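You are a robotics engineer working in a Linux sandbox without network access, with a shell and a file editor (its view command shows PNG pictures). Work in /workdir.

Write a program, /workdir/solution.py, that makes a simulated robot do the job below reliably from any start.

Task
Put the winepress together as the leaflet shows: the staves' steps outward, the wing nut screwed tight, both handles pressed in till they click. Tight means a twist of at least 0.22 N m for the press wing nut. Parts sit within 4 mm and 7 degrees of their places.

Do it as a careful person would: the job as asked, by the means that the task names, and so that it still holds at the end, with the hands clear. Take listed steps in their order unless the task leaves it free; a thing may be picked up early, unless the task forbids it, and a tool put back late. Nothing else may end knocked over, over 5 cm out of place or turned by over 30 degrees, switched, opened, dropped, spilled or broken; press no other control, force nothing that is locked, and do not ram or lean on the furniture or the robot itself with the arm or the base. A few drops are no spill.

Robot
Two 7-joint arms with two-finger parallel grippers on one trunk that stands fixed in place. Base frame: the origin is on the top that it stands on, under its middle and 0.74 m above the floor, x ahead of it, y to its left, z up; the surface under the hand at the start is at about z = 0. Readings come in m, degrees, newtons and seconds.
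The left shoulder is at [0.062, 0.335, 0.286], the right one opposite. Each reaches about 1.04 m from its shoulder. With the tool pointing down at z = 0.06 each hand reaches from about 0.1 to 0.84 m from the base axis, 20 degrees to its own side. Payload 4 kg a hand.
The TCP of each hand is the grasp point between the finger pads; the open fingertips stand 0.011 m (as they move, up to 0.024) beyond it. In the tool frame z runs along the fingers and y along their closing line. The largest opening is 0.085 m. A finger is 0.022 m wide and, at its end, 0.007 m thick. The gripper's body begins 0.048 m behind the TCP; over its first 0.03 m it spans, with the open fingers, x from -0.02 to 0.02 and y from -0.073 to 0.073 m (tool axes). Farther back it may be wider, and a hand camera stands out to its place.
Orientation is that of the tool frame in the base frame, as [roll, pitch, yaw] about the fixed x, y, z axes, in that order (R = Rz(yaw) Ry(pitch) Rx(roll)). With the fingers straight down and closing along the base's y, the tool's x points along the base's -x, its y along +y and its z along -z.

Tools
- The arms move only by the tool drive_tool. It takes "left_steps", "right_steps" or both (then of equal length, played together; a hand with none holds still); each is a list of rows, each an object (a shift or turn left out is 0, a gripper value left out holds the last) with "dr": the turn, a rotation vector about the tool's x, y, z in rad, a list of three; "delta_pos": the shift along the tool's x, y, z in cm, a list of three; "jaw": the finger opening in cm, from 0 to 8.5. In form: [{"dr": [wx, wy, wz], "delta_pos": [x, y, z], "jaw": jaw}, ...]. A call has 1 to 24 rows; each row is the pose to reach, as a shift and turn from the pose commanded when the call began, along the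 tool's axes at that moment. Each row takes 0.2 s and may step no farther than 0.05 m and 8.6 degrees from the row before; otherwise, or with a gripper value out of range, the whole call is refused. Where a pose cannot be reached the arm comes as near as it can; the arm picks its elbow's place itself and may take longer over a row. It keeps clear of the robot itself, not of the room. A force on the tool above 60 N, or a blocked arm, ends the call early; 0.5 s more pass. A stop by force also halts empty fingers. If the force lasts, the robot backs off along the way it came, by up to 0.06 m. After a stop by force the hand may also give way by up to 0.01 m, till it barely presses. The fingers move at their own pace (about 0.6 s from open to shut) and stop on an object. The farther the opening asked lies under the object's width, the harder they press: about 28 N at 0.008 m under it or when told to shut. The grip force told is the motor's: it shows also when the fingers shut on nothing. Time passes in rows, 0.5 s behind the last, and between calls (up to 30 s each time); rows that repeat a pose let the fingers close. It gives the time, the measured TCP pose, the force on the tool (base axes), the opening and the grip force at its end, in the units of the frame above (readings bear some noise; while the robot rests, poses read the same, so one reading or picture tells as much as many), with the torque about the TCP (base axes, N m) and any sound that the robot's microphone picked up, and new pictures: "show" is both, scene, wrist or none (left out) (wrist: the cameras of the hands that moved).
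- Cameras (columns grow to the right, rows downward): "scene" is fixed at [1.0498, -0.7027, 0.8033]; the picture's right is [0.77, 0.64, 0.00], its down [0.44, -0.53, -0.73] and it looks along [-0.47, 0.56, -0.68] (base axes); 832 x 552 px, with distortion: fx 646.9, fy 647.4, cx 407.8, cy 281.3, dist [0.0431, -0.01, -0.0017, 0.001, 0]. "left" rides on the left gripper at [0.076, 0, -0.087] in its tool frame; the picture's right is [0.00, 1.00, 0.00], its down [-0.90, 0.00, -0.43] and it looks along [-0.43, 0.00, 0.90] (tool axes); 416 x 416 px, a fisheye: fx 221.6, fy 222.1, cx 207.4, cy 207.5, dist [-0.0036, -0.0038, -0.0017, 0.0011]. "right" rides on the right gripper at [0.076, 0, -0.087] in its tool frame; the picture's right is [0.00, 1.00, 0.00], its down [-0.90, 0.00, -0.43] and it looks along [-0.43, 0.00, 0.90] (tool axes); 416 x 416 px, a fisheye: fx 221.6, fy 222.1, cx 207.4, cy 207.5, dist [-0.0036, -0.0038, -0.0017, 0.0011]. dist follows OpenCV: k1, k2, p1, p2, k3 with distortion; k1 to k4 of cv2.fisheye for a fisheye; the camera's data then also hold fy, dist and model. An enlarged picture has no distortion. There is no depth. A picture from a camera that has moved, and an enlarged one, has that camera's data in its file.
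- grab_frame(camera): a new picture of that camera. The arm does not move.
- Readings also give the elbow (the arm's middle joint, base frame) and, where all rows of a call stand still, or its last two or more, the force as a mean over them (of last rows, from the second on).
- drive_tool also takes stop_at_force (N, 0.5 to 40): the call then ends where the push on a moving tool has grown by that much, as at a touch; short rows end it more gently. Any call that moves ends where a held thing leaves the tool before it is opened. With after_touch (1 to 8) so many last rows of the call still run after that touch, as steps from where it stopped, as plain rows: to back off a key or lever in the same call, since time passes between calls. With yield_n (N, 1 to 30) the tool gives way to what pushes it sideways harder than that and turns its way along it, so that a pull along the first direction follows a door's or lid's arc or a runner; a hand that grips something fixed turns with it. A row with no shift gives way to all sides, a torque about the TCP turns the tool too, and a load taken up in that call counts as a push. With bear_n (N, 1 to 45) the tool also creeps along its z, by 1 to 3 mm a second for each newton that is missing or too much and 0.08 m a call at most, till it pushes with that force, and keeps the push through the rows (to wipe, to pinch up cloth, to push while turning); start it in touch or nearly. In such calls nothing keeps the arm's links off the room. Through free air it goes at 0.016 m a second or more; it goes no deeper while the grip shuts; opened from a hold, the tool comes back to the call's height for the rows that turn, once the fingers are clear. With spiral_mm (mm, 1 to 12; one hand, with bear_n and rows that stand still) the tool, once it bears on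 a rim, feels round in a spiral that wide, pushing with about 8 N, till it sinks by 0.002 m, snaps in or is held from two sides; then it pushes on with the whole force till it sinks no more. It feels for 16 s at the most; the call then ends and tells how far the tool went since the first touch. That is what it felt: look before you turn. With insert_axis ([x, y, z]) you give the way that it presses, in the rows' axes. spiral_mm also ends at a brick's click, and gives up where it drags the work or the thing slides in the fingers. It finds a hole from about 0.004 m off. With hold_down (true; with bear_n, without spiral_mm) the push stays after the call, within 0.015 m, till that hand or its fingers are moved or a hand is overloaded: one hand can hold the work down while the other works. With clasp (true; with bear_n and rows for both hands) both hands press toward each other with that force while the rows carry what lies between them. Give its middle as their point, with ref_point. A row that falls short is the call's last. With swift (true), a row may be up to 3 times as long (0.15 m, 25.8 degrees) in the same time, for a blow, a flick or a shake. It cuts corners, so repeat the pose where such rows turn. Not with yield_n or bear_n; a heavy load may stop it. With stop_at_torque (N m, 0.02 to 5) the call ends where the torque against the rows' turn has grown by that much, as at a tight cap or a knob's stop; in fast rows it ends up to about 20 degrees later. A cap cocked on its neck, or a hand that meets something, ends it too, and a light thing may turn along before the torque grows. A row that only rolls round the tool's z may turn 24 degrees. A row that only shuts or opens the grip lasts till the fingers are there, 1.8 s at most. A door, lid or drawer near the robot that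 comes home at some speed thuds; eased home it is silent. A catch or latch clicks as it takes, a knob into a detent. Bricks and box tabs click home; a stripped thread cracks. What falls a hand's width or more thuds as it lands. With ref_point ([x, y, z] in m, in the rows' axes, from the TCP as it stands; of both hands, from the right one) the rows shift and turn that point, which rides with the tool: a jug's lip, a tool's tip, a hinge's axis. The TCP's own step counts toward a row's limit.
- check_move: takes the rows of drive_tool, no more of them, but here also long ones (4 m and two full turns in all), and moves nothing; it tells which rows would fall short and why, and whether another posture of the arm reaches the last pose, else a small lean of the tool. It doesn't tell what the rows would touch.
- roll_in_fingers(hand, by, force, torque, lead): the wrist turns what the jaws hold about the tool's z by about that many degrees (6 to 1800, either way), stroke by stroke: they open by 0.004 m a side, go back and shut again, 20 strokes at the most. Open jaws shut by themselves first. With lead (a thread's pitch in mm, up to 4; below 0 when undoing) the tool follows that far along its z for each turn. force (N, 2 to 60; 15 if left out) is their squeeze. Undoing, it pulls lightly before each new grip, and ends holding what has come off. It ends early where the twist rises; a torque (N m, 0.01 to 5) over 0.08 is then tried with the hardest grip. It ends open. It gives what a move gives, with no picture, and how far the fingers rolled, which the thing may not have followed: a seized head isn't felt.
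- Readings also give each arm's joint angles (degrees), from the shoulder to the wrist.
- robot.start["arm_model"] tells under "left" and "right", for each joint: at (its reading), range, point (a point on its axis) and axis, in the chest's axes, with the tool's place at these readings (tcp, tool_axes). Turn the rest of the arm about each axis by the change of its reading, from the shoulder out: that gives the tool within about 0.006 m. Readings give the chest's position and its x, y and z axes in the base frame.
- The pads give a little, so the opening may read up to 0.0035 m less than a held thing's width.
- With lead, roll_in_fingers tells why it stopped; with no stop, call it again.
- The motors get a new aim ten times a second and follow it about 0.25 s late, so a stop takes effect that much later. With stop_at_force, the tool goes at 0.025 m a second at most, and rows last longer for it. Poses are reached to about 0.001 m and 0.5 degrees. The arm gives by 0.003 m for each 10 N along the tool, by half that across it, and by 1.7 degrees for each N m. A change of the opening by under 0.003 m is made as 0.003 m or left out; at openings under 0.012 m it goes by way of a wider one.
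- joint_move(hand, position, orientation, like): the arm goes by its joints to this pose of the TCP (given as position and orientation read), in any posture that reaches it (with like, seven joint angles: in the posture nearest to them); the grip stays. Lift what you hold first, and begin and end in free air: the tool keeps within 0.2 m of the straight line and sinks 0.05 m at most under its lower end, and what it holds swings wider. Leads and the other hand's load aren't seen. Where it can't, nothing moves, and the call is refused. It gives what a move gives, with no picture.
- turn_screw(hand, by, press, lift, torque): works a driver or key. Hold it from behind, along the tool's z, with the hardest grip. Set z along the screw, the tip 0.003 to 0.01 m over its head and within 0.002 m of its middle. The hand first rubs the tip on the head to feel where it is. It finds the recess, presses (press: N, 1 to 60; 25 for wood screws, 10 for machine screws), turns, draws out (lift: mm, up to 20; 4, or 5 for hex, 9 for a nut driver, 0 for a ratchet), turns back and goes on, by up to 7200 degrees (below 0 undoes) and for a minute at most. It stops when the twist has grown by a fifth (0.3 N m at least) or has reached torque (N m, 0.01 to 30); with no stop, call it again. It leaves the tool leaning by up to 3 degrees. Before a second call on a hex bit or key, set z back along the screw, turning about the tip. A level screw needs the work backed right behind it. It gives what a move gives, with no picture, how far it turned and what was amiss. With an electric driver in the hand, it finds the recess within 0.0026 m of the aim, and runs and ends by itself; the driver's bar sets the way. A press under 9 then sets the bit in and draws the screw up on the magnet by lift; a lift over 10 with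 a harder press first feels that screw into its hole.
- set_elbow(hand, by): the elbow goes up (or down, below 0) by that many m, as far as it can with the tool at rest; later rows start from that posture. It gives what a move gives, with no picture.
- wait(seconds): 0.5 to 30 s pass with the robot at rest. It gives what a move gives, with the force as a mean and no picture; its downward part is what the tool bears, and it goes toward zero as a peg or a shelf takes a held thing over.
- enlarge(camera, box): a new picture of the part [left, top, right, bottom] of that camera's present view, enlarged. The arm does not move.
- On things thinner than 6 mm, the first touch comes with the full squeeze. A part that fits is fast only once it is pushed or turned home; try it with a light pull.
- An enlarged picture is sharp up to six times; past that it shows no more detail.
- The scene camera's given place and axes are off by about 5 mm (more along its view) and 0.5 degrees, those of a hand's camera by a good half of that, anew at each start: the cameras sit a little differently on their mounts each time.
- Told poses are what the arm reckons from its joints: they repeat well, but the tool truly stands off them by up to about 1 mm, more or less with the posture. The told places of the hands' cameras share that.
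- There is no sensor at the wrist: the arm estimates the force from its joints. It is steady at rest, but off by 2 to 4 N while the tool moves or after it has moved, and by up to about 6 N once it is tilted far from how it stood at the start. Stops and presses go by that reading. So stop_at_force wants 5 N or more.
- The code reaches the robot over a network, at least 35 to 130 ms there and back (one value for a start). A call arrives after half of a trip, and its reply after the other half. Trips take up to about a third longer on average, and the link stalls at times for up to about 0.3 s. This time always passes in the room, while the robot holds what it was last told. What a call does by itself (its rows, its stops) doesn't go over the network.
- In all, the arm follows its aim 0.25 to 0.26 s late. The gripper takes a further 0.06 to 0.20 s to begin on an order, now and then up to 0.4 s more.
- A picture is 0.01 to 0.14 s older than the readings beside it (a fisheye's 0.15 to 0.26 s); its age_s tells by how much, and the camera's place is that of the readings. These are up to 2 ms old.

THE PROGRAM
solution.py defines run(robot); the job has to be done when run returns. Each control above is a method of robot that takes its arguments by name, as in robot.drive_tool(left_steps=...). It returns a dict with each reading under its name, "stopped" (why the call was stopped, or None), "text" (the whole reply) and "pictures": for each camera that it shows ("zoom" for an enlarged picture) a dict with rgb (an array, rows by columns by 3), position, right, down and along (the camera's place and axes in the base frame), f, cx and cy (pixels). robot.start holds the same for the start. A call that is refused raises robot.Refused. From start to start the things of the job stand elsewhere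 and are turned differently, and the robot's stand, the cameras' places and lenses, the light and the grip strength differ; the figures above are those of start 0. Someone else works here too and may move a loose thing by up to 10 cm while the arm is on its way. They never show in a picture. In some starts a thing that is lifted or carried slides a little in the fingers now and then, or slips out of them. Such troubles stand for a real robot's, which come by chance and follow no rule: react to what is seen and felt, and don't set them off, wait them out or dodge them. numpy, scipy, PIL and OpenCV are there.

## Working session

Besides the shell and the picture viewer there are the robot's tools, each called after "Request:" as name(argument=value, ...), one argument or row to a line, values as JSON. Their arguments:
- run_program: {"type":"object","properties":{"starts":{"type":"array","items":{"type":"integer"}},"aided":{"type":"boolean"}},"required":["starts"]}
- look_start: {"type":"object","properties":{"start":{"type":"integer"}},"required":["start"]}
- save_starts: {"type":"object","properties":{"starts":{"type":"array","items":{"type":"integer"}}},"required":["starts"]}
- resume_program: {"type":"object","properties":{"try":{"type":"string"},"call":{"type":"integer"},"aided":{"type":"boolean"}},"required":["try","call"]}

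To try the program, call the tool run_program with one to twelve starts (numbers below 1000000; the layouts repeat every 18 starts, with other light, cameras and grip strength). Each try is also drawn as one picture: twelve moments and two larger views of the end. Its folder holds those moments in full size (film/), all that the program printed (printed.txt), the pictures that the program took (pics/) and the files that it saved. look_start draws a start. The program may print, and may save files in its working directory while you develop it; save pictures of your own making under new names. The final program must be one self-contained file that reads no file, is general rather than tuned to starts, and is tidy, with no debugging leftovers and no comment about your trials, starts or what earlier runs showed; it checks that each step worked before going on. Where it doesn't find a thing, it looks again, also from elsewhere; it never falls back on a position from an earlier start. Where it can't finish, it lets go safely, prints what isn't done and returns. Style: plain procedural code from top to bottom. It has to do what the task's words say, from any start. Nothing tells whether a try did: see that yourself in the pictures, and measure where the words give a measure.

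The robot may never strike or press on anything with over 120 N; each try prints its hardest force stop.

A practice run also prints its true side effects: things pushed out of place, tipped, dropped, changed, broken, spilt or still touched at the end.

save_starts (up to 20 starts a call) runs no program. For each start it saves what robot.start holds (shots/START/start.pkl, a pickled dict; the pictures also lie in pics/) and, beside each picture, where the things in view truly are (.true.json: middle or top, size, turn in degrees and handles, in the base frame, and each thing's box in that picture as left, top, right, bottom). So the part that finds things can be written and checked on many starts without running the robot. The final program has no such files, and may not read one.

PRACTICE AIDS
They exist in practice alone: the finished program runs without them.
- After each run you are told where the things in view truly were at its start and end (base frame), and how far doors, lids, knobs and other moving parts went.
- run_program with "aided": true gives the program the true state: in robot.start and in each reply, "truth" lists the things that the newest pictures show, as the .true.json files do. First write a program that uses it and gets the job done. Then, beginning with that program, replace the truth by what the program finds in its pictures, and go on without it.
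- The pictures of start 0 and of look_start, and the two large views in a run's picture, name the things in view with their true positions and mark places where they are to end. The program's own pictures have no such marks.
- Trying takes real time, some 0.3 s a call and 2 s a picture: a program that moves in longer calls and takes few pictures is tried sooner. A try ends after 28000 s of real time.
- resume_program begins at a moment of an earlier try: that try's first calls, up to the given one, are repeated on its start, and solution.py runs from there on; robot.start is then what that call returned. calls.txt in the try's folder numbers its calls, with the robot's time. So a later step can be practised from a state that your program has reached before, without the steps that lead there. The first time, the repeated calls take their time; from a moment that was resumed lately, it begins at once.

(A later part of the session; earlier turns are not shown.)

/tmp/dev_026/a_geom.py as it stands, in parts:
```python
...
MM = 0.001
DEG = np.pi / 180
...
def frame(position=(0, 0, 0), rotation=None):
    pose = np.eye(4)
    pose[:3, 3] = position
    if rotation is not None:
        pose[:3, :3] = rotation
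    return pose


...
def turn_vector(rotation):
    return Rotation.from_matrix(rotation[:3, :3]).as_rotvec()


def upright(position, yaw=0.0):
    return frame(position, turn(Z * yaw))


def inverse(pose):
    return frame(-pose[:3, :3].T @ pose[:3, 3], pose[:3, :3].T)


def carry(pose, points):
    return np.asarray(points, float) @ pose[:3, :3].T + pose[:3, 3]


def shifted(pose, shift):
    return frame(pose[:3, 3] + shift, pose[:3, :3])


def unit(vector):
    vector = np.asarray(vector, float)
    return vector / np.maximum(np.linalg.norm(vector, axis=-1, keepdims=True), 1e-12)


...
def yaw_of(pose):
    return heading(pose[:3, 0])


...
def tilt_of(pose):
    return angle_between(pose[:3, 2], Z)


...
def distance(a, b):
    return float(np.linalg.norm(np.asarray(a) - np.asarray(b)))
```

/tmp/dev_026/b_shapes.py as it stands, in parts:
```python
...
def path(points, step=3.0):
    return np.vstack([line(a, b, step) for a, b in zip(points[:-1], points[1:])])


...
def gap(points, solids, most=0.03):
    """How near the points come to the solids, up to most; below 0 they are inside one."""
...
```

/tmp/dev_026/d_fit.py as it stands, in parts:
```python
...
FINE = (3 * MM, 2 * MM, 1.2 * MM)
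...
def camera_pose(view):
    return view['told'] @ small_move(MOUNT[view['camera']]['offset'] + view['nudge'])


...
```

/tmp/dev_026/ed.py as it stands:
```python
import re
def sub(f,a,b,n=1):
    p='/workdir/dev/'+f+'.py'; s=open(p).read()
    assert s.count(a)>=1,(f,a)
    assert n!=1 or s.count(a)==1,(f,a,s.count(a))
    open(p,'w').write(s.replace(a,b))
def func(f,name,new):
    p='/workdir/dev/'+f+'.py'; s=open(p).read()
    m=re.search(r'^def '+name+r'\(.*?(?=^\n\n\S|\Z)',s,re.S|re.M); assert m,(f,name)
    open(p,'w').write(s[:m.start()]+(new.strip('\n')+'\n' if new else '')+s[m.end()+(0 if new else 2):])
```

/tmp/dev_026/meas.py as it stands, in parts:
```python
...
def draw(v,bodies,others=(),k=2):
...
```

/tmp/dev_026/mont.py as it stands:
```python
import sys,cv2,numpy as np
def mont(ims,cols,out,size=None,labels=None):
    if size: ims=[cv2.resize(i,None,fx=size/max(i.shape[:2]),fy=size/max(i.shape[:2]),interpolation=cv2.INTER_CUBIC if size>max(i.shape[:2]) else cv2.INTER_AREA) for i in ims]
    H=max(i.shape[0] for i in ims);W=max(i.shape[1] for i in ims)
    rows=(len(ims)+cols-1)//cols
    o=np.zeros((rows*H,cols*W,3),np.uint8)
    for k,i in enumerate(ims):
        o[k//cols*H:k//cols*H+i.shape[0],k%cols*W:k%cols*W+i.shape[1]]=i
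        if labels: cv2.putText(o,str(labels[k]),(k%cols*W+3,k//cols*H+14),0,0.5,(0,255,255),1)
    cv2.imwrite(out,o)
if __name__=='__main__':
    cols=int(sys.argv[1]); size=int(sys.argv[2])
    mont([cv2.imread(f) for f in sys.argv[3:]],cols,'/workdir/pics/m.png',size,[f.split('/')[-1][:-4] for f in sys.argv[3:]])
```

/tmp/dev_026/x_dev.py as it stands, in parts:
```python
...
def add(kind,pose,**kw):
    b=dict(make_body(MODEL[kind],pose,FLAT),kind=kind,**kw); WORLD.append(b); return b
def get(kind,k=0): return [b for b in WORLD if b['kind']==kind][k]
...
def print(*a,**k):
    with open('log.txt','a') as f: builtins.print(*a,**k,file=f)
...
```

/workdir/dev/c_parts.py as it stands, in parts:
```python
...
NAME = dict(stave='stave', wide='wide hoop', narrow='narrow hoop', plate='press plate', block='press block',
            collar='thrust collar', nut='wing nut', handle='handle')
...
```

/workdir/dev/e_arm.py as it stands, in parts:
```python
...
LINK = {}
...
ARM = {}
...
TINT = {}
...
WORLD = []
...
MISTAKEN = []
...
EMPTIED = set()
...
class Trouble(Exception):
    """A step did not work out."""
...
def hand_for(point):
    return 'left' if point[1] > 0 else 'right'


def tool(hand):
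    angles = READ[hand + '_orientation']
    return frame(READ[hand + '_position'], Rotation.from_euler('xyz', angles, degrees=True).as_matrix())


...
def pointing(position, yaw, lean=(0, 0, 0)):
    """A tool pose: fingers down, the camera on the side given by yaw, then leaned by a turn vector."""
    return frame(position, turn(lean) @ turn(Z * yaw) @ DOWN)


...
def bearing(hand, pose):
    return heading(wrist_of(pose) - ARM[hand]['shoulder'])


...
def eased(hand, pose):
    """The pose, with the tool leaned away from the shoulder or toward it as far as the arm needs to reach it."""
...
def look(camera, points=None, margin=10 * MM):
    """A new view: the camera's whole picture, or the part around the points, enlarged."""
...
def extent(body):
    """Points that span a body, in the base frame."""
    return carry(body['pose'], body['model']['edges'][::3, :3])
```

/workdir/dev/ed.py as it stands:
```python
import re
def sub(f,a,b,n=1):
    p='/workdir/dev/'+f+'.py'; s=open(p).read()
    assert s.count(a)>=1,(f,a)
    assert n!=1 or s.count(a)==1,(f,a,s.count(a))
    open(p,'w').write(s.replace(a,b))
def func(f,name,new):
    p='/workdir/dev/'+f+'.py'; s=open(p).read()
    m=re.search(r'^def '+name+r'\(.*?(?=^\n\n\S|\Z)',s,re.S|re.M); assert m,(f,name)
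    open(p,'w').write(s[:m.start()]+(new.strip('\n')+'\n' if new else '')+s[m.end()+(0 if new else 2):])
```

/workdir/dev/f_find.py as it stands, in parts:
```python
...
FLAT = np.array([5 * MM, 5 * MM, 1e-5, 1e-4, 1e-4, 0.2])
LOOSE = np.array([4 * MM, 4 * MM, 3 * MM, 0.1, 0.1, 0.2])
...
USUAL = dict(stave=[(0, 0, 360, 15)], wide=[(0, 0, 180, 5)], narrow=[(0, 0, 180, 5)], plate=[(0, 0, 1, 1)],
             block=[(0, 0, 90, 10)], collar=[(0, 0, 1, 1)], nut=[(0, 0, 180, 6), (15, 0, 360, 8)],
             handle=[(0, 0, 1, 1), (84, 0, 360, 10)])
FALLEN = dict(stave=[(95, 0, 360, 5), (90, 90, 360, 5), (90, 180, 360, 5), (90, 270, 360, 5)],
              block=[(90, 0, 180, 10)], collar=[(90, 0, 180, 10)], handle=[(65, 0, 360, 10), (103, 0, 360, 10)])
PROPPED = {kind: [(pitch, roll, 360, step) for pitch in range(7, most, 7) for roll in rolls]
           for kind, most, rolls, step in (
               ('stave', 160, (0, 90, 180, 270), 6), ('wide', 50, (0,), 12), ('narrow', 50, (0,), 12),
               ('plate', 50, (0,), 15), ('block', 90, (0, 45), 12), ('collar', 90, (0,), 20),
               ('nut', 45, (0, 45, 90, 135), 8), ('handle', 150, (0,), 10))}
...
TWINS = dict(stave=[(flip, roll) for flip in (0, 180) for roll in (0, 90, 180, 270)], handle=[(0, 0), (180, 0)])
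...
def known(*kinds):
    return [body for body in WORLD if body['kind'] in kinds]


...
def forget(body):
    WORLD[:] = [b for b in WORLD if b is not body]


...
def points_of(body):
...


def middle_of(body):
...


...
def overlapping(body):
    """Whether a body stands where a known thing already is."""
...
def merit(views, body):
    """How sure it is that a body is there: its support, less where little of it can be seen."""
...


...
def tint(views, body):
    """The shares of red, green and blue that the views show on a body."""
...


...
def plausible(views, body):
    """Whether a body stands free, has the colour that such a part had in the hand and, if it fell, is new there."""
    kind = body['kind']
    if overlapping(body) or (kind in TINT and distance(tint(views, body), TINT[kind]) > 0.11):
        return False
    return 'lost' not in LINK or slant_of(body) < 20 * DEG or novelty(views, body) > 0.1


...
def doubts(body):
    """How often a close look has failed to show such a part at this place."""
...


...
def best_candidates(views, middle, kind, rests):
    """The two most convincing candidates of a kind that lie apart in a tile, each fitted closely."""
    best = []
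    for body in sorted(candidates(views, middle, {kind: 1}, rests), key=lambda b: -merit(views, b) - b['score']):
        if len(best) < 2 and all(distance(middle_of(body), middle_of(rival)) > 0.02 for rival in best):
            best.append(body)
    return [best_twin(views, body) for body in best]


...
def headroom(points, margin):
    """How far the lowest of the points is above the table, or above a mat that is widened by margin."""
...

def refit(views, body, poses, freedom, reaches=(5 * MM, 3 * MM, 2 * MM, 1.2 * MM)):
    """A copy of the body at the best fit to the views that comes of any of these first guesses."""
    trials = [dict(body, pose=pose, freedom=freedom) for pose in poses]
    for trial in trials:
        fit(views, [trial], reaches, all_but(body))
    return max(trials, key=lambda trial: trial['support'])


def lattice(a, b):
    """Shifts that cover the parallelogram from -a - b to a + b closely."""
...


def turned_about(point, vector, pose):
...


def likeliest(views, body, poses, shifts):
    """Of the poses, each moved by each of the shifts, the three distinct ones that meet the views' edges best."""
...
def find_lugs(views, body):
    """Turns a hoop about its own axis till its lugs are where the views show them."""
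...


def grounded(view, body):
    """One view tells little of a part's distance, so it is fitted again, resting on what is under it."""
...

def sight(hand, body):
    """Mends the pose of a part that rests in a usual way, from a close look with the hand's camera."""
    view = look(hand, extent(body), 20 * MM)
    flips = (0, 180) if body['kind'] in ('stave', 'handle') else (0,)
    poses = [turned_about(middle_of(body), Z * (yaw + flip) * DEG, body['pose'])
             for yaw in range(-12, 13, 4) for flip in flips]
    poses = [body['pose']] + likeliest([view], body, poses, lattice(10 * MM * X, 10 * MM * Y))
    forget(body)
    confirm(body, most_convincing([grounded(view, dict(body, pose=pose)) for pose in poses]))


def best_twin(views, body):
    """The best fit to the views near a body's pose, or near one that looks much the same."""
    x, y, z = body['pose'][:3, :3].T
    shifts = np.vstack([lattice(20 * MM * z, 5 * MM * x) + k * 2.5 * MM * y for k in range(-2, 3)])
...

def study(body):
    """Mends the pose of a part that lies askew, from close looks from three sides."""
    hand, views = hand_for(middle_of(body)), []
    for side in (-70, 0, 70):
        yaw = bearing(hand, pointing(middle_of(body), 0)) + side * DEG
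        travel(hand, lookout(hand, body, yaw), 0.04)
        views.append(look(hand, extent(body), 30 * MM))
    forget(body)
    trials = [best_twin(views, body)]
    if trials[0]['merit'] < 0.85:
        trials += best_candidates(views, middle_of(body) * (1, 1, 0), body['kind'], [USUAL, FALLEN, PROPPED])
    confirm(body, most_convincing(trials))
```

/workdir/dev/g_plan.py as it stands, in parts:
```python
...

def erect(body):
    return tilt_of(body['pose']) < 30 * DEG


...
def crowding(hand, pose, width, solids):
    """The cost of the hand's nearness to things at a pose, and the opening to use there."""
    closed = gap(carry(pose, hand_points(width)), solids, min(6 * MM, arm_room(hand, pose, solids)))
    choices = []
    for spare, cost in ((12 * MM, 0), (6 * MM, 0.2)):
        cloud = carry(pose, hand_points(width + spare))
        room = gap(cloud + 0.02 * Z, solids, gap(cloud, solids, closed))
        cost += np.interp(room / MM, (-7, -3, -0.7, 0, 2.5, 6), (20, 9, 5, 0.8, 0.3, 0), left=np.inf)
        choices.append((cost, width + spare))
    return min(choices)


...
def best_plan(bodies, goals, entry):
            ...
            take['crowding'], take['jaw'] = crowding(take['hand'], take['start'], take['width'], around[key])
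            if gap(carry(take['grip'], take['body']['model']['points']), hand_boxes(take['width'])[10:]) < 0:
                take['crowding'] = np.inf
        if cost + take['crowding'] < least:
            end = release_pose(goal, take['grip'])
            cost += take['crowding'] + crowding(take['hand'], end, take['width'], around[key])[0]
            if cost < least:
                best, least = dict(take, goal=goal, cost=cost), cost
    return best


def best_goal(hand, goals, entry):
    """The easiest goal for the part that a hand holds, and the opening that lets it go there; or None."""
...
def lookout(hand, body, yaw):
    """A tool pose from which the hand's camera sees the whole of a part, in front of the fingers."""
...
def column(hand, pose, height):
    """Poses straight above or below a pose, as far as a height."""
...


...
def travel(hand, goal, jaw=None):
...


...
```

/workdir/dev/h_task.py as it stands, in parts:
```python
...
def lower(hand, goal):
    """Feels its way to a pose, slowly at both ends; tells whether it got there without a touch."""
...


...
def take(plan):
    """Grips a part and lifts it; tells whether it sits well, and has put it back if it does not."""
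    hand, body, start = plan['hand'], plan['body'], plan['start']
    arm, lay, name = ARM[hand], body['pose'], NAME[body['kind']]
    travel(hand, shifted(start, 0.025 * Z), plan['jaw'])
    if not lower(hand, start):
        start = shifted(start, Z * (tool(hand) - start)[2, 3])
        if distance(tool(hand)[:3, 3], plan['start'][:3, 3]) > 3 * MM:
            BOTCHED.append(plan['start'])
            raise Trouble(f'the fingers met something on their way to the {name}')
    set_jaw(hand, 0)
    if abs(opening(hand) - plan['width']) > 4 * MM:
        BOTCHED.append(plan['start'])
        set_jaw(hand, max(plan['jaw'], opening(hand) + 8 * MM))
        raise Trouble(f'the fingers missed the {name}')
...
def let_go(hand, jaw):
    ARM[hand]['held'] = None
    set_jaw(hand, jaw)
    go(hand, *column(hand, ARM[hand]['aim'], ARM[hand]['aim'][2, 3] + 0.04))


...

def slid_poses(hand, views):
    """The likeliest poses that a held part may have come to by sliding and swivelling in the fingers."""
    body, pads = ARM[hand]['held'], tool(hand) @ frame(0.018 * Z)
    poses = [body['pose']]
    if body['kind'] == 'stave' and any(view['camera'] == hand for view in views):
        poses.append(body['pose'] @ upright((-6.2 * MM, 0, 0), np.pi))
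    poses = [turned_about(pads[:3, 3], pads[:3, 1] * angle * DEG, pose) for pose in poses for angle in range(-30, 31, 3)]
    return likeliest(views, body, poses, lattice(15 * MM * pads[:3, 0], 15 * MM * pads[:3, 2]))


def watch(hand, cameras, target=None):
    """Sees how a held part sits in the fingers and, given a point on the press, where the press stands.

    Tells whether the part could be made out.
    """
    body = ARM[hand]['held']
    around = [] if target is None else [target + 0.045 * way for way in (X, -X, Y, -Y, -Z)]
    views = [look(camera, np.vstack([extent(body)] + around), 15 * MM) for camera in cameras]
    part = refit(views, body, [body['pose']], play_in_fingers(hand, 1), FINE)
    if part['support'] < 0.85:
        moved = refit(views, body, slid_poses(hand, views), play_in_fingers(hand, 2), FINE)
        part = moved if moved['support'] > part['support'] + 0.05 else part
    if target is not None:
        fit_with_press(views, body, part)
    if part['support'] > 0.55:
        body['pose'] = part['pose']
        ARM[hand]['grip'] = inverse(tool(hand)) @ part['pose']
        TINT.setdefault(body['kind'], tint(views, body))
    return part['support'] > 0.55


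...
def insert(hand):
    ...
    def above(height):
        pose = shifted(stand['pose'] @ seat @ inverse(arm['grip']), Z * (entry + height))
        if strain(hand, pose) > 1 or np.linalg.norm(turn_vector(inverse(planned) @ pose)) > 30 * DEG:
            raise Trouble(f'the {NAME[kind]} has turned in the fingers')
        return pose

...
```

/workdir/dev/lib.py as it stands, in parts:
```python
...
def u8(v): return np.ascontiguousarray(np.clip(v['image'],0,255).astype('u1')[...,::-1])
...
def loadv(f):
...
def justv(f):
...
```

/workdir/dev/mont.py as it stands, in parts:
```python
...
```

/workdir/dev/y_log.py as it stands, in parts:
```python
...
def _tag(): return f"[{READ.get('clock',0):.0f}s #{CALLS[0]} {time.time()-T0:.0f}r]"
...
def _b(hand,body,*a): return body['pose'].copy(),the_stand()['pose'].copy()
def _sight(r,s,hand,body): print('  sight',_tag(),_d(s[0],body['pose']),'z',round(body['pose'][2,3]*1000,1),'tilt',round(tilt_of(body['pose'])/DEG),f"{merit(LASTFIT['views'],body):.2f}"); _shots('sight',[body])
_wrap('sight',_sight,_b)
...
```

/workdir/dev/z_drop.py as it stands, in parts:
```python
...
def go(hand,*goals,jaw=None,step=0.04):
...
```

```bash
cd /workdir; cat > /tmp/q5.py <<'E'
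exec(open('/workdir/dev/lib.py').read())
import glob,re
def studies(run):
    d=f'/workdir/runs/{run}/'; fs=sorted(glob.glob(d+'v*_study_*'))
    for l in open(d+'log.txt'):
        m=re.match(r'  study \[\d+s #(\d+)',l)
        if m: yield l,[f for f in fs if int(os.path.basename(f)[1:5])<=int(m[1])][-3:]
def twins(views,body):
    x, y, z = body['pose'][:3, :3].T
    shifts = np.vstack([lattice(20 * MM * z, 5 * MM * x) + k * 2.5 * MM * y for k in range(-2, 3)])
    middle=middle_of(body); out=[]
    for flip, roll in TWINS.get(body['kind'], [(0, 0)]):
        twin = turned_about(middle, x * flip * DEG, turned_about(middle, z * roll * DEG, body['pose']))
        leaned = [turned_about(middle, (a * x + b * y) * DEG, twin) for a in range(-8, 9, 4) for b in range(-8, 9, 4)]
        out.append(refit(views, body, likeliest(views, body, leaned, shifts)[:1], LOOSE * (1, 1, 1, 2, 2, 1)))
    return out
if __name__=='__main__':
  rows=[]
  for run,n in (('028_start12',0),('028_start15',0),('028_start15',1)):
    l,fs=list(studies(run))[n]; views=[justv(f) for f in fs[:2]]+[loadv(fs[2])]
    body=[b for b in known('stave') if 'holder' not in b][0]; forget(body)
    t=twins(views,body); print(l[:100])
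    t.sort(key=lambda b:-b['support'])
    for b in t[:4]: print('   ',b['pose'][2,:3],middle_of(b)*1000,round(b['support'],3),b['shown'],round(headroom(points_of(b),-2*MM)*1000,1))
    up=[b for b in t if b['pose'][2,0]>.5][0]; dn=[b for b in t if b['pose'][2,0]<-.5][0]
    rows.append(np.hstack([cv2.resize(u8(v),(416,416)) for v in views[:2]]+[cv2.resize(draw(views[0],[b],WORLD),(416,416)) for b in (up,dn)]))
  cv2.imwrite('/workdir/pics/m.png',np.vstack(rows))
E
python3 /tmp/q5.py
```

```text
  study [228s #87 600r] [675.95  31.12   9.11] up [ 1.   -0.    0.02] low -0.4 0.91

    [1.   0.   0.03] [676.09  31.02   9.37] 0.904 457 -0.4
    [-1.    0.02 -0.09] [675.21  31.46   6.34] 0.9 354 -1.6
    [-0.99 -0.01  0.1 ] [675.42  31.36   6.12] 0.872 365 -7.6
    [ 0.99 -0.01  0.15] [662.87  41.58   7.76] 0.709 487 -8.2
  study [157s #79 416r] [ 487.33 -292.22   16.98] up [ 1.   -0.02  0.02] low 7.4 0.91

    [ 1.   -0.04  0.02] [ 487.14 -292.14   16.84] 0.891 463 -1.0
    [-0.99  0.02 -0.11] [ 487.12 -292.32   13.38] 0.856 333 -3.1
    [-0.99 -0.05  0.11] [ 486.81 -292.29   13.28] 0.846 340 -9.1
    [0.99 0.02 0.17] [ 487.19 -292.87   17.16] 0.696 465 -7.8
  study [209s #105 547r] [ 490.72 -356.87   12.98] up [-0.99 -0.09 -0.09] low 4.5 0.92

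    [-0.99 -0.09 -0.09] [ 490.72 -356.88   12.97] 0.939 334 -3.5
    [-1.   -0.    0.08] [ 491.39 -356.58   13.08] 0.928 341 -7.3
    [1.   0.01 0.01] [ 491.52 -357.17   16.79] 0.908 484 -0.5
    [ 0.99 -0.    0.17] [ 491.38 -356.24   16.61] 0.69 464 -8.1
```

View /workdir/pics/m.png

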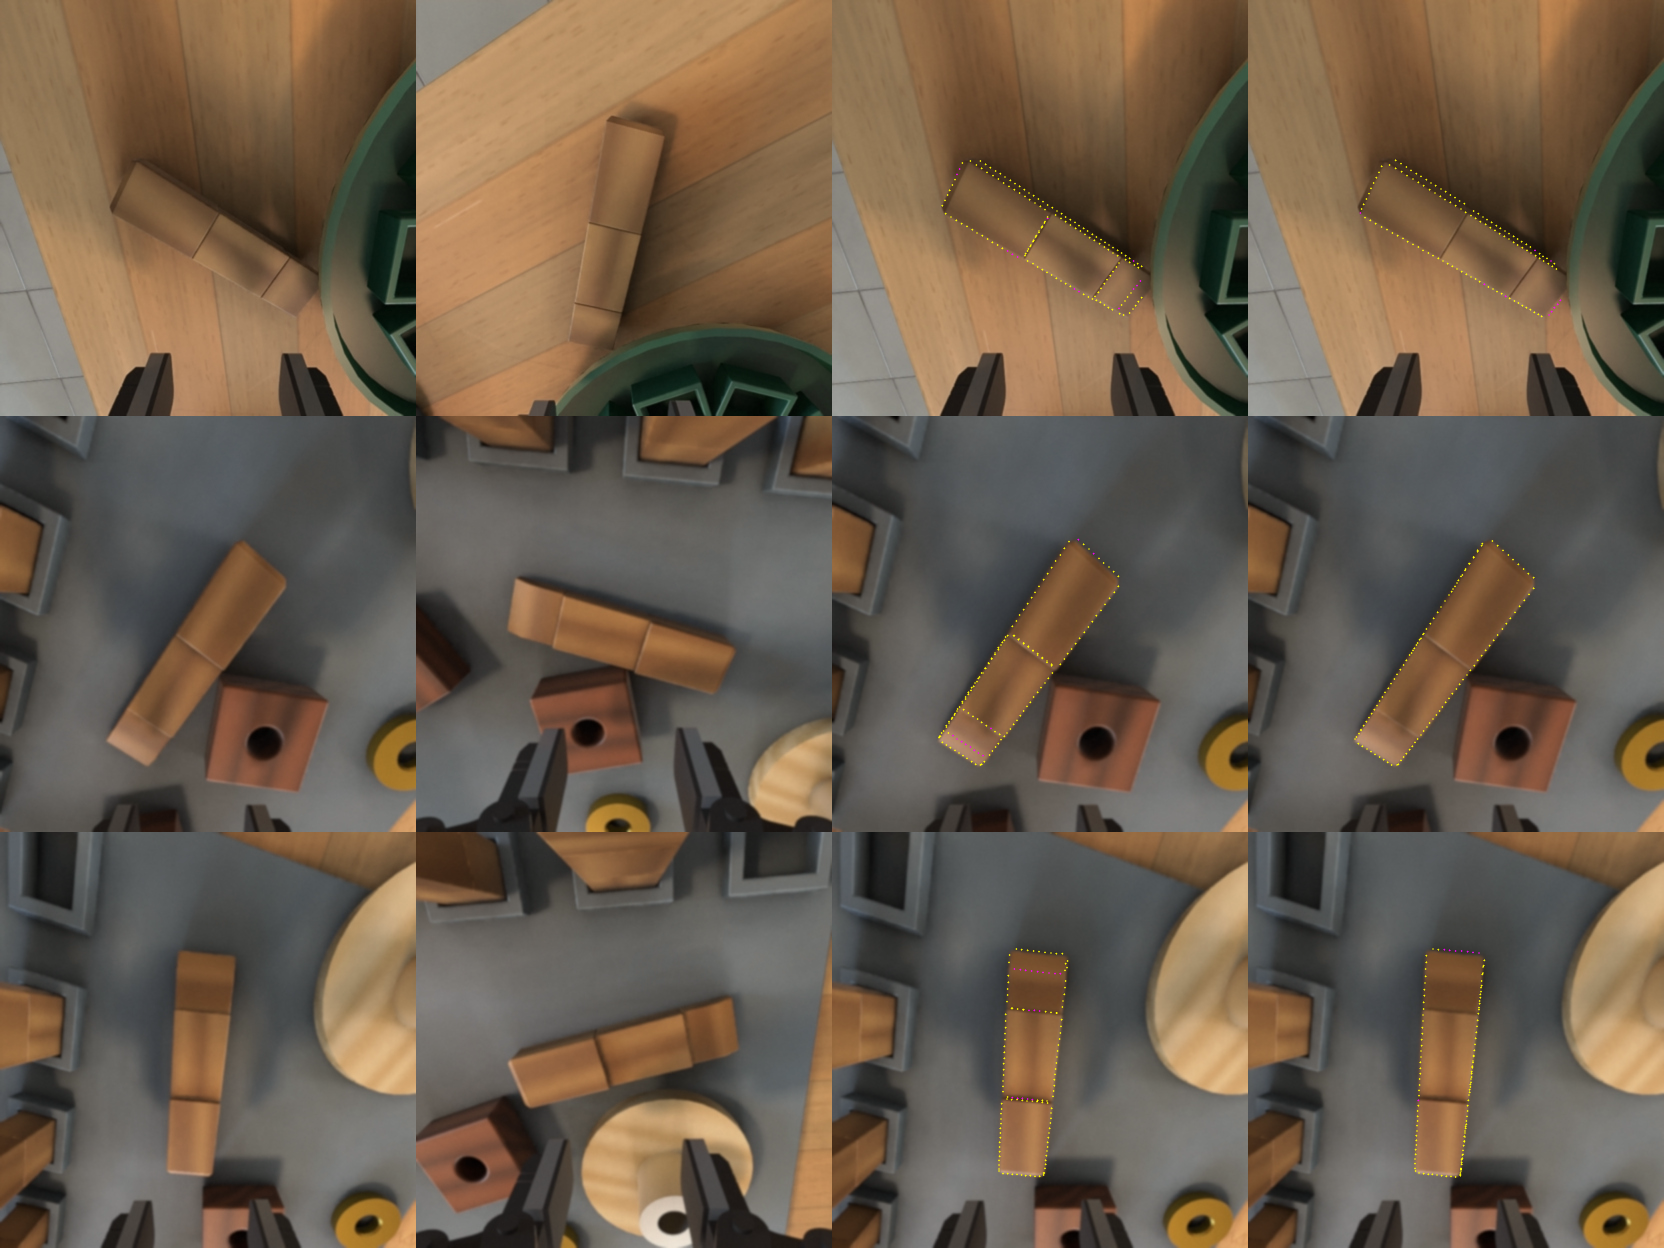

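```bash
cd /workdir; cat > /tmp/q6.py <<'E'
exec(open('/tmp/q5.py').read().split("if __name__")[0])
def ev(b): return b['shown']*(b['support']-.5)
rows=[]
for run in sys.argv[2:]:
  for l,fs in studies(run):
    views=[justv(f) for f in fs[:2]]+[loadv(fs[2])]
    mid=np.array([float(x) for x in l.split('] [')[1].split(']')[0].split()])/1000
    body=min(known('stave'),key=lambda b:distance(middle_of(b),mid)); forget(body)
    t=twins(views,body)+[refit(views,body,[body['pose']],LOOSE*(1,1,1,2,2,1))]; t.sort(key=lambda b:-ev(b))
    b=t[0]; o=[c for c in t if c['pose'][:3,0]@b['pose'][:3,0]<.8 or c['pose'][:3,2]@b['pose'][:3,2]<.8][0]
    print(run[-2:],l[8:20],l.split('up')[1].split('low')[0],'->',b['pose'][2,:3],f"{b['support']:.2f} {ev(b):.0f} low {headroom(points_of(b),-2*MM)*1000:.1f} | {o['pose'][2,:3]} {o['support']:.2f} {ev(o):.0f}",flush=True)
    im=cv2.resize(draw(views[1],[b],WORLD),(380,380)); cv2.putText(im,run[-2:]+l[8:14],(5,20),0,.7,(0,255,0),2); cv2.imwrite(f'/tmp/q6_{run[-2:]}_{int(l[9:].split("s")[0]):05d}.jpg',im)
E
rm -f /tmp/q6_*; (OMP_NUM_THREADS=1 timeout 560 python3 /tmp/q6.py a 028_start11 028_start14 > /tmp/q2a.txt 2>&1 &) ; OMP_NUM_THREADS=1 timeout 560 python3 /tmp/q6.py b 028_start12 028_start15 > /tmp/q2b.txt 2>&1; sleep 15; cat /tmp/q2a.txt /tmp/q2b.txt; python3 dev/mont.py 6 320 /tmp/q6_*.jpg
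```

```text
11 [175s #79 45  [ 0.41 -0.01  0.91]  -> [ 0.37 -0.01  0.93] 0.71 121 low 2.8 | [-0.01  0.01 -1.  ] 0.67 30
11 [215s #98 54  [0.42 0.   0.91]  -> [0.42 0.   0.91] 0.91 228 low 3.2 | [-0.5  -0.    0.87] 0.90 167
11 [291s #136 8  [ 0.42 -0.    0.91]  -> [-0.11  0.01 -0.99] 0.67 28 low -5.8 | [-0.02  0.01 -1.  ] 0.64 22
11 [471s #198 1  [-1.   -0.01 -0.09]  -> [1.   0.01 0.02] 0.85 167 low 1.0 | [-1.   -0.01 -0.09] 0.90 150
11 [527s #236 1  [-1.   -0.01 -0.09]  -> [1.   0.02 0.01] 0.84 157 low 2.0 | [-1.   -0.01 -0.09] 0.90 138
11 [599s #269 1  [-1.    0.02 -0.1 ]  -> [1.   0.02 0.01] 0.85 165 low 1.9 | [-1.   -0.04  0.09] 0.86 126
11 [652s #305 1  [-1.   -0.01 -0.09]  -> [1.   0.02 0.02] 0.86 170 low 1.3 | [-1.   -0.01 -0.09] 0.90 144
11 [722s #336 1  [-1.   -0.01  0.07]  -> [1.   0.02 0.03] 0.81 141 low 0.3 | [-1.   -0.03 -0.08] 0.87 137
11 [748s #347 1  [-0.99 -0.13  0.1 ]  -> [0.97 0.14 0.19] 0.87 189 low -3.2 | [-0.99 -0.13  0.1 ] 0.92 161
11 [804s #375 2  [-1.   -0.01 -0.09]  -> [1.   0.02 0.01] 0.84 158 low 1.6 | [-1.   -0.01 -0.09] 0.89 132
14 [154s #78 40  [-1.    0.04 -0.07]  -> [ 1.   -0.05  0.03] 0.97 243 low 1.3 | [-1.    0.04 -0.07] 0.97 193
14 [400s #209 1  [1.   0.   0.01]  -> [1.   0.   0.01] 0.84 143 low -1.3 | [-1.   -0.   -0.08] 0.82 99
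12 [228s #87 60  [ 1.   -0.    0.02]  -> [1.   0.   0.03] 0.90 185 low -0.4 | [-1.    0.02 -0.09] 0.90 142
12 [303s #125 8  [-1.    0.03 -0.08]  -> [ 1.   -0.03  0.02] 0.93 219 low 0.8 | [-1.    0.03 -0.08] 0.96 190
12 [353s #150 9  [-1.    0.02 -0.08]  -> [ 1.   -0.02  0.03] 0.94 211 low 0.7 | [-1.    0.02 -0.08] 0.98 180
12 [619s #282 1  [ 0.05  0.99 -0.11]  -> [ 0.05  0.99 -0.11] 0.93 155 low -0.9 | [-0.19  0.94  0.27] 0.62 49
12 [683s #311 1  [-0.    1.    0.02]  -> [-0.01  1.    0.02] 0.99 164 low -1.7 | [-1.    0.01 -0.01] 0.63 52
12 [808s #385 1  [ 0.99 -0.04 -0.14]  -> [ 0.99 -0.04 -0.14] 0.95 222 low 0.3 | [-0.97  0.05 -0.24] 0.92 185
15 [157s #79 41  [ 1.   -0.02  0.02]  -> [ 1.   -0.02  0.02] 0.91 197 low -0.6 | [-0.99  0.02 -0.11] 0.86 119
15 [209s #105 5  [-0.99 -0.09 -0.09]  -> [1.   0.01 0.01] 0.91 197 low -0.5 | [-0.99 -0.09 -0.09] 0.94 147
15 [286s #143 7  [-1.   -0.02 -0.09]  -> [1.   0.02 0.01] 0.92 208 low -0.2 | [-1.    0.01  0.08] 0.93 148
15 [387s #186 9  [-0.99 -0.11 -0.09]  -> [1.   0.   0.02] 0.89 188 low -0.6 | [-0.99 -0.11 -0.09] 0.97 159
15 [497s #244 1  [1.   0.03 0.01]  -> [1.   0.03 0.01] 0.93 232 low -0.8 | [-1.   -0.03 -0.08] 0.90 154
15 [1065s #396   [-0.25  0.    0.97]  -> [-0.25  0.    0.97] 0.96 125 low 0.8 | [ 0.16 -0.06  0.99] 0.68 53
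15 [1339s #443   [ 0.43 -0.28  0.86]  -> [ 0.43 -0.28  0.86] 0.86 204 low 51.8 | [-0.57  0.17  0.81] 0.73 96
15 [1399s #464   [ 0.02 -1.    0.01]  -> [-0.33 -0.52  0.79] 0.41 -42 low 65.4 | [ 0.27 -0.62 -0.74] 0.40 -43
```

View /workdir/pics/m.png

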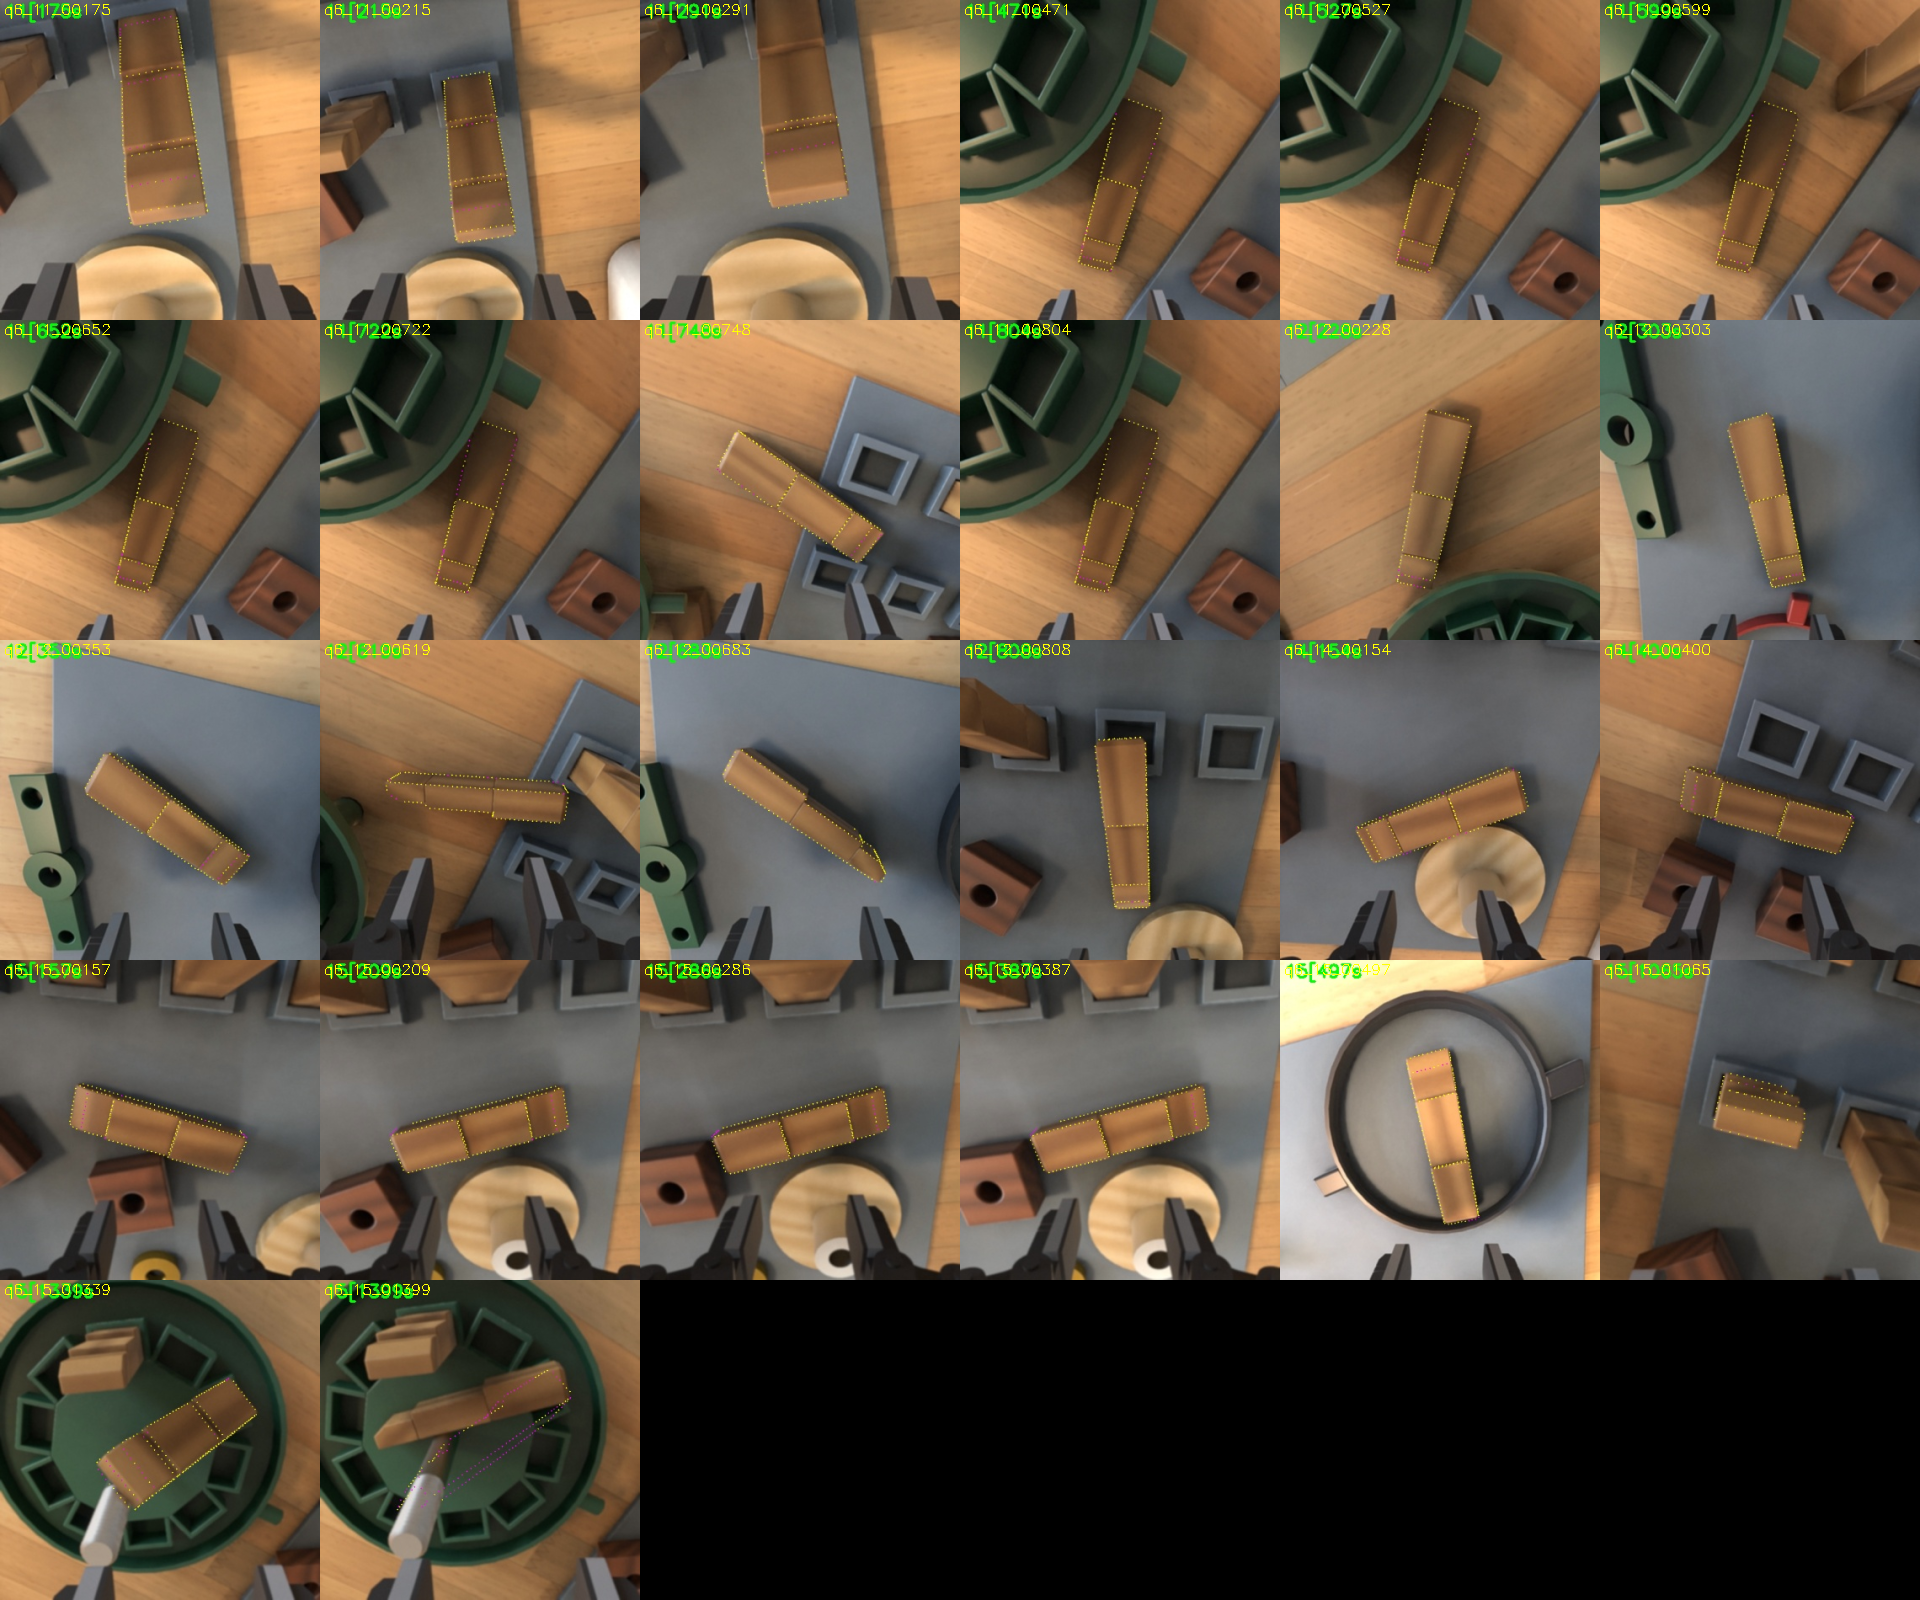

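```bash
cd /workdir; cat > /tmp/e8.py <<'E'
exec(open('/workdir/dev/ed.py').read())
func('f_find','most_convincing','''def evidence(body):
    """By how many edge samples the pictures speak for a fit; a stave's steps count against its smooth side."""
    return body['shown'] * (body.get('merit', body['support']) + body.get('bonus', 0) - 0.5)
''')
E
grep -n "most_convincing\|'merit'\|bonus" dev/f_find.py dev/h_task.py dev/y_log.py
```

```text
dev/f_find.py:302:        body['merit'] = merit(body['views'], body) + body['score'] - 0.3 * max(0, doubts(body) - 1)
dev/f_find.py:303:    for body in sorted(found, key=lambda b: -b['merit']):
dev/f_find.py:304:        if body['merit'] > least and body['kind'] in missing() and not overlapping(body):
dev/f_find.py:496:    for pose, freedom, bonus in variants:
dev/f_find.py:502:        trials.append(dict(trial, merit=merit([view], trial), bonus=bonus - 0.15 * (abs(over) >= 10 * MM)))
dev/f_find.py:503:    return most_convincing(trials)
dev/f_find.py:506:def most_convincing(trials):
dev/f_find.py:507:    return max(trials, key=lambda trial: trial['merit'] + trial['bonus'])
dev/f_find.py:512:    if best['merit'] < (0.62 if doubts(body) else 0.78):
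dev/f_find.py:529:    confirm(body, most_convincing([grounded(view, dict(body, pose=pose)) for pose in poses]))
dev/f_find.py:543:    return dict(best, merit=merit(views, best), bonus=0)
dev/f_find.py:555:    if trials[0]['merit'] < 0.85:
dev/f_find.py:557:    confirm(body, most_convincing(trials))
dev/y_log.py:53:    if len(FITTED)+len(EMPTIED)>0: print('world',_tag(),' '.join(f"{b['kind']}({middle_of(b)[0]*1000:.0f},{middle_of(b)[1]*1000:.0f},{middle_of(b)[2]*1000:.0f};{yaw_of(b['pose'])/DEG:.0f},{tilt_of(b['pose'])/DEG:.0f}|{b.get('merit',0):.2f})" for b in known(ORDER[len(FITTED)]) if 'merit' in b),missing()); return
dev/y_log.py:54:    print('world',_tag(),' '.join(f"{b['kind']}({b['pose'][0,3]*1000:.0f},{b['pose'][1,3]*1000:.0f},{b['pose'][2,3]*1000:.0f};{yaw_of(b['pose'])/DEG:.0f},{tilt_of(b['pose'])/DEG:.0f}|{b.get('merit',b.get('support',0)):.2f})" for b in WORLD if b['kind']!='stave' or 'merit' in b),missing())
```

```bash
cd /workdir; cp -r dev /tmp/dev_028 2>/dev/null; cat > /tmp/e8.py <<'E'
exec(open('/workdir/dev/ed.py').read())
func('f_find','most_convincing','')
sub('f_find','''def refit(views, body, poses, freedom,''','''def evidence(body):
    """How many edges speak for a fit, less those against it; so steps that show outweigh a stave's smooth side."""
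    return body['shown'] * (2 * body['support'] - 1)


def refit(views, body, poses, freedom,''')
sub('f_find',"return max(trials, key=lambda trial: trial['support'])","return max(trials, key=evidence)")
func('f_find','grounded','''def grounded(view, body, pose):
    """One view tells little of a part's distance, so it is fitted resting on what is under it; gives rated fits."""
    variants = [(pose, LOOSE * (1, 1, 0.05, 1, 1, 1), 0.0)]
    if tilt_of(pose) < 12 * DEG:
        variants.append((upright(pose[:3, 3], yaw_of(pose)), FLAT, 0.12))
    ray = carry(pose, body['model']['middle']) - camera_pose(view)[:3, 3]
    for pose, freedom, bonus in variants:
        over = headroom(carry(pose, body['model']['points']), -2 * MM)
        if abs(over) < 10 * MM:
            pose = shifted(pose, -over * ray / ray[2])
        trial = refit([view], body, [pose], freedom, FINE)
        find_lugs([view], trial)
        yield evidence(trial) + trial['shown'] * (bonus - 0.3 * (abs(over) >= 10 * MM)), trial
''')
func('f_find','confirm','')
func('f_find','sight','''def sight(hand, body):
    """Mends the pose of a part that rests in a usual way from one close look; tells whether that shows it."""
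    view, poses = look(hand, extent(body), 20 * MM), [body['pose']]
    for flip in (0, 180) if body['kind'] in TWINS else (0,):
        turned = [turned_about(middle_of(body), Z * (yaw + flip) * DEG, body['pose']) for yaw in range(-12, 13, 4)]
        poses += likeliest([view], body, turned, lattice(10 * MM * X, 10 * MM * Y))
    forget(body)
    best = max((rated for pose in poses for rated in grounded(view, body, pose)), key=lambda rated: rated[0])[1]
    shown = merit([view], best) > 0.78
    if shown:
        body['pose'] = best['pose']
    WORLD.append(body)
    return shown
''')
sub('f_find',"    return dict(best, merit=merit(views, best), bonus=0)","    return best")
func('f_find','study','''def study(body):
    """Mends the pose of a part that lies askew or has been moved, from close looks from three sides."""
    hand, views = hand_for(middle_of(body)), []
    for side in (-70, 0, 70):
        yaw = bearing(hand, pointing(middle_of(body), 0)) + side * DEG
        travel(hand, lookout(hand, body, yaw), 0.04)
        views.append(look(hand, extent(body), 30 * MM))
    forget(body)
    best = best_twin(views, body)
    if merit(views, best) < 0.83:
        rivals = best_candidates(views, middle_of(body) * (1, 1, 0), body['kind'], [USUAL, FALLEN, PROPPED])
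        best = max([best] + rivals, key=lambda trial: evidence(trial) * min(0.83, merit(views, trial)) ** 4)
    if merit(views, best) < (0.66 if doubts(body) else 0.78):
        LINK['lost'] = middle_of(body)
        MISTAKEN.append((body['kind'], middle_of(body)))
        EMPTIED.add(body.get('holder'))
        raise Trouble(f'the {NAME[body["kind"]]} is not where it was seen')
    body['pose'] = best['pose']
    WORLD.append(body)
''')
sub('f_find','''    if overlapping(body) or (kind in TINT and distance(tint(views, body), TINT[kind]) > 0.11):
        return False
''','''    if overlapping(body) or headroom(points_of(body), -2 * MM) < -12 * MM:
        return False
    if kind in TINT and distance(tint(views, body), TINT[kind]) > 0.11:
        return False
''')
sub('f_find',"    return [best_twin(views, body) for body in best]","    return [twin for twin in (best_twin(views, body) for body in best) if plausible(views, twin)]")
sub('g_plan','''def erect(body):''','''def upward(pose):
    """The way nearest to straight up that runs along the pads."""
    return unit(Z - pose[2, 1] * pose[:3, 1])


def erect(body):''')
sub('g_plan',"gap(cloud + 0.02 * Z, solids,","gap(cloud + 0.02 * upward(pose), solids,")
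sub('h_task',"travel(hand, shifted(start, 0.025 * Z), plan['jaw'])","travel(hand, shifted(start, 0.025 * upward(start)), plan['jaw'])")
sub('h_task',"start = shifted(start, Z * (tool(hand) - start)[2, 3])","start = shifted(start, upward(start) * (tool(hand) - start)[2, 3])")
sub('h_task',"    go(hand, *column(hand, ARM[hand]['aim'], ARM[hand]['aim'][2, 3] + 0.04))","    go(hand, eased(hand, shifted(ARM[hand]['aim'], 0.04 * upward(ARM[hand]['aim']))))")
sub('h_task',"part = moved if moved['support'] > part['support'] + 0.05 else part","""if moved['support'] > part['support'] + 0.05 and evidence(moved) > evidence(part):
            part = moved""")
func('h_task','slid_poses','''def slid_poses(hand, views):
    """The likeliest poses that a held part may have come to by sliding and swivelling in the fingers."""
    body, pads = ARM[hand]['held'], tool(hand) @ frame(0.018 * Z)
    twins, found = [body['pose']], []
    if body['kind'] == 'stave' and any(view['camera'] == hand for view in views):
        twins.append(body['pose'] @ upright((-6.2 * MM, 0, 0), np.pi))
    for twin in twins:
        poses = [turned_about(pads[:3, 3], pads[:3, 1] * angle * DEG, twin) for angle in range(-30, 31, 3)]
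        found += likeliest(views, body, poses, lattice(15 * MM * pads[:3, 0], 15 * MM * pads[:3, 2]))
    return found
''')
func('h_task','set_down','''def has_turned(planned, pose):
    return np.linalg.norm(turn_vector(inverse(planned) @ pose)) > 30 * DEG


def set_down(hand, goals):
    """Puts a held part down on a mat, at the easiest of the goals; tells whether it could."""
    arm = ARM[hand]
    for _ in range(3):
        choice = best_goal(hand, goals, 0.01)
        if not choice:
            break
        planned = choice[0] @ inverse(arm['grip'])
        travel(hand, shifted(planned, 0.03 * Z))
        watch(hand, (hand, 'scene'))
        end = choice[0] @ inverse(arm['grip'])
        if not has_turned(planned, end):
            go(hand, shifted(end, 0.012 * Z))
            lower(hand, shifted(end, -1.5 * MM * Z))
            let_go(hand, choice[1])
            return True
    return False
''')
sub('h_task',"np.linalg.norm(turn_vector(inverse(planned) @ pose)) > 30 * DEG:\n            raise","has_turned(planned, pose):\n            raise")
sub('h_task',"        sight(hand, body)\n","        if not sight(hand, body):\n            study(body)\n")
sub('y_log',"""print('  sight',_tag(),""","""print('  sight',_tag(),r,""")
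E
python3 /tmp/e8.py; dev/mk final; cat > /tmp/q7.py <<'E'
exec(open('/workdir/dev/lib.py').read())
import glob,re
def ev(b): return evidence(b)
for run in sys.argv[1:]:
    d=f'/workdir/runs/{run}/'; out=[]
    fs=sorted(glob.glob(d+'v*_seen_seated_*'))
    for f,g in zip(fs[:-1],fs[1:]):
        if int(os.path.basename(g)[1:5])!=int(os.path.basename(f)[1:5])+1 or 'scene' not in g: continue
        views=[justv(f),loadv(g)]; body=[b for b in WORLD if 'seat' in b][0]
        if body['kind']!='stave': continue
        fr=LOOSE * (0.4, 0.4, 0.7, 0.3, 0.3, 0.2)
        a=refit(views,body,[body['pose']],fr,FINE); b=refit(views,body,[body['pose']@upright((0,0,0),np.pi)],fr,FINE)
        out.append(f"{a['support']:.2f}/{ev(a):.0f}:{b['support']:.2f}/{ev(b):.0f}")
    print(run,*out,flush=True)
E
timeout 500 python3 /tmp/q7.py 026_start{7,10,13,17} 028_start{11,12,14,15} 2>&1 | tail -20
```

```text
2110 lines
026_start7 0.97/311:0.72/131 0.92/230:0.60/47 0.97/294:0.64/87 0.93/219:0.50/-1 0.97/222:0.52/8 0.95/178:0.55/20 0.97/176:0.54/18 0.97/171:0.48/-8 0.96/180:0.64/65 0.98/258:0.72/128
026_start10 0.95/263:0.52/16 0.95/243:0.55/27 0.98/198:0.49/-6 0.93/224:0.62/64 0.97/277:0.64/91 0.97/262:0.75/111 0.98/233:0.58/41 0.97/251:0.62/53 0.93/201:0.51/5 0.95/227:0.50/1
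026_start13 0.90/209:0.66/74 0.92/217:0.65/82 0.92/197:0.53/14 0.97/236:0.70/77 0.98/174:0.49/-6 0.97/226:0.50/0 0.98/188:0.48/-11 0.95/163:0.54/19 0.96/193:0.66/80 0.95/179:0.64/67
026_start17 0.93/249:0.55/32 0.91/191:0.47/-14 0.92/214:0.62/59 0.98/168:0.63/64 0.94/235:0.73/113 0.97/167:0.64/62 0.95/239:0.55/25 0.96/214:0.62/53 0.93/201:0.49/-4 0.89/149:0.47/-13
028_start11 0.92/199:0.78/108 0.92/213:0.57/38 0.99/182:0.43/-31 0.95/222:0.68/88
028_start12 0.96/299:0.48/-11 0.97/193:0.54/21 0.95/230:0.61/51 0.99/189:0.61/55
028_start14 0.96/248:0.68/94 0.96/234:0.63/61 0.99/242:0.61/49 0.95/223:0.51/7
028_start15 0.97/260:0.49/-4 0.94/133:0.65/45
```

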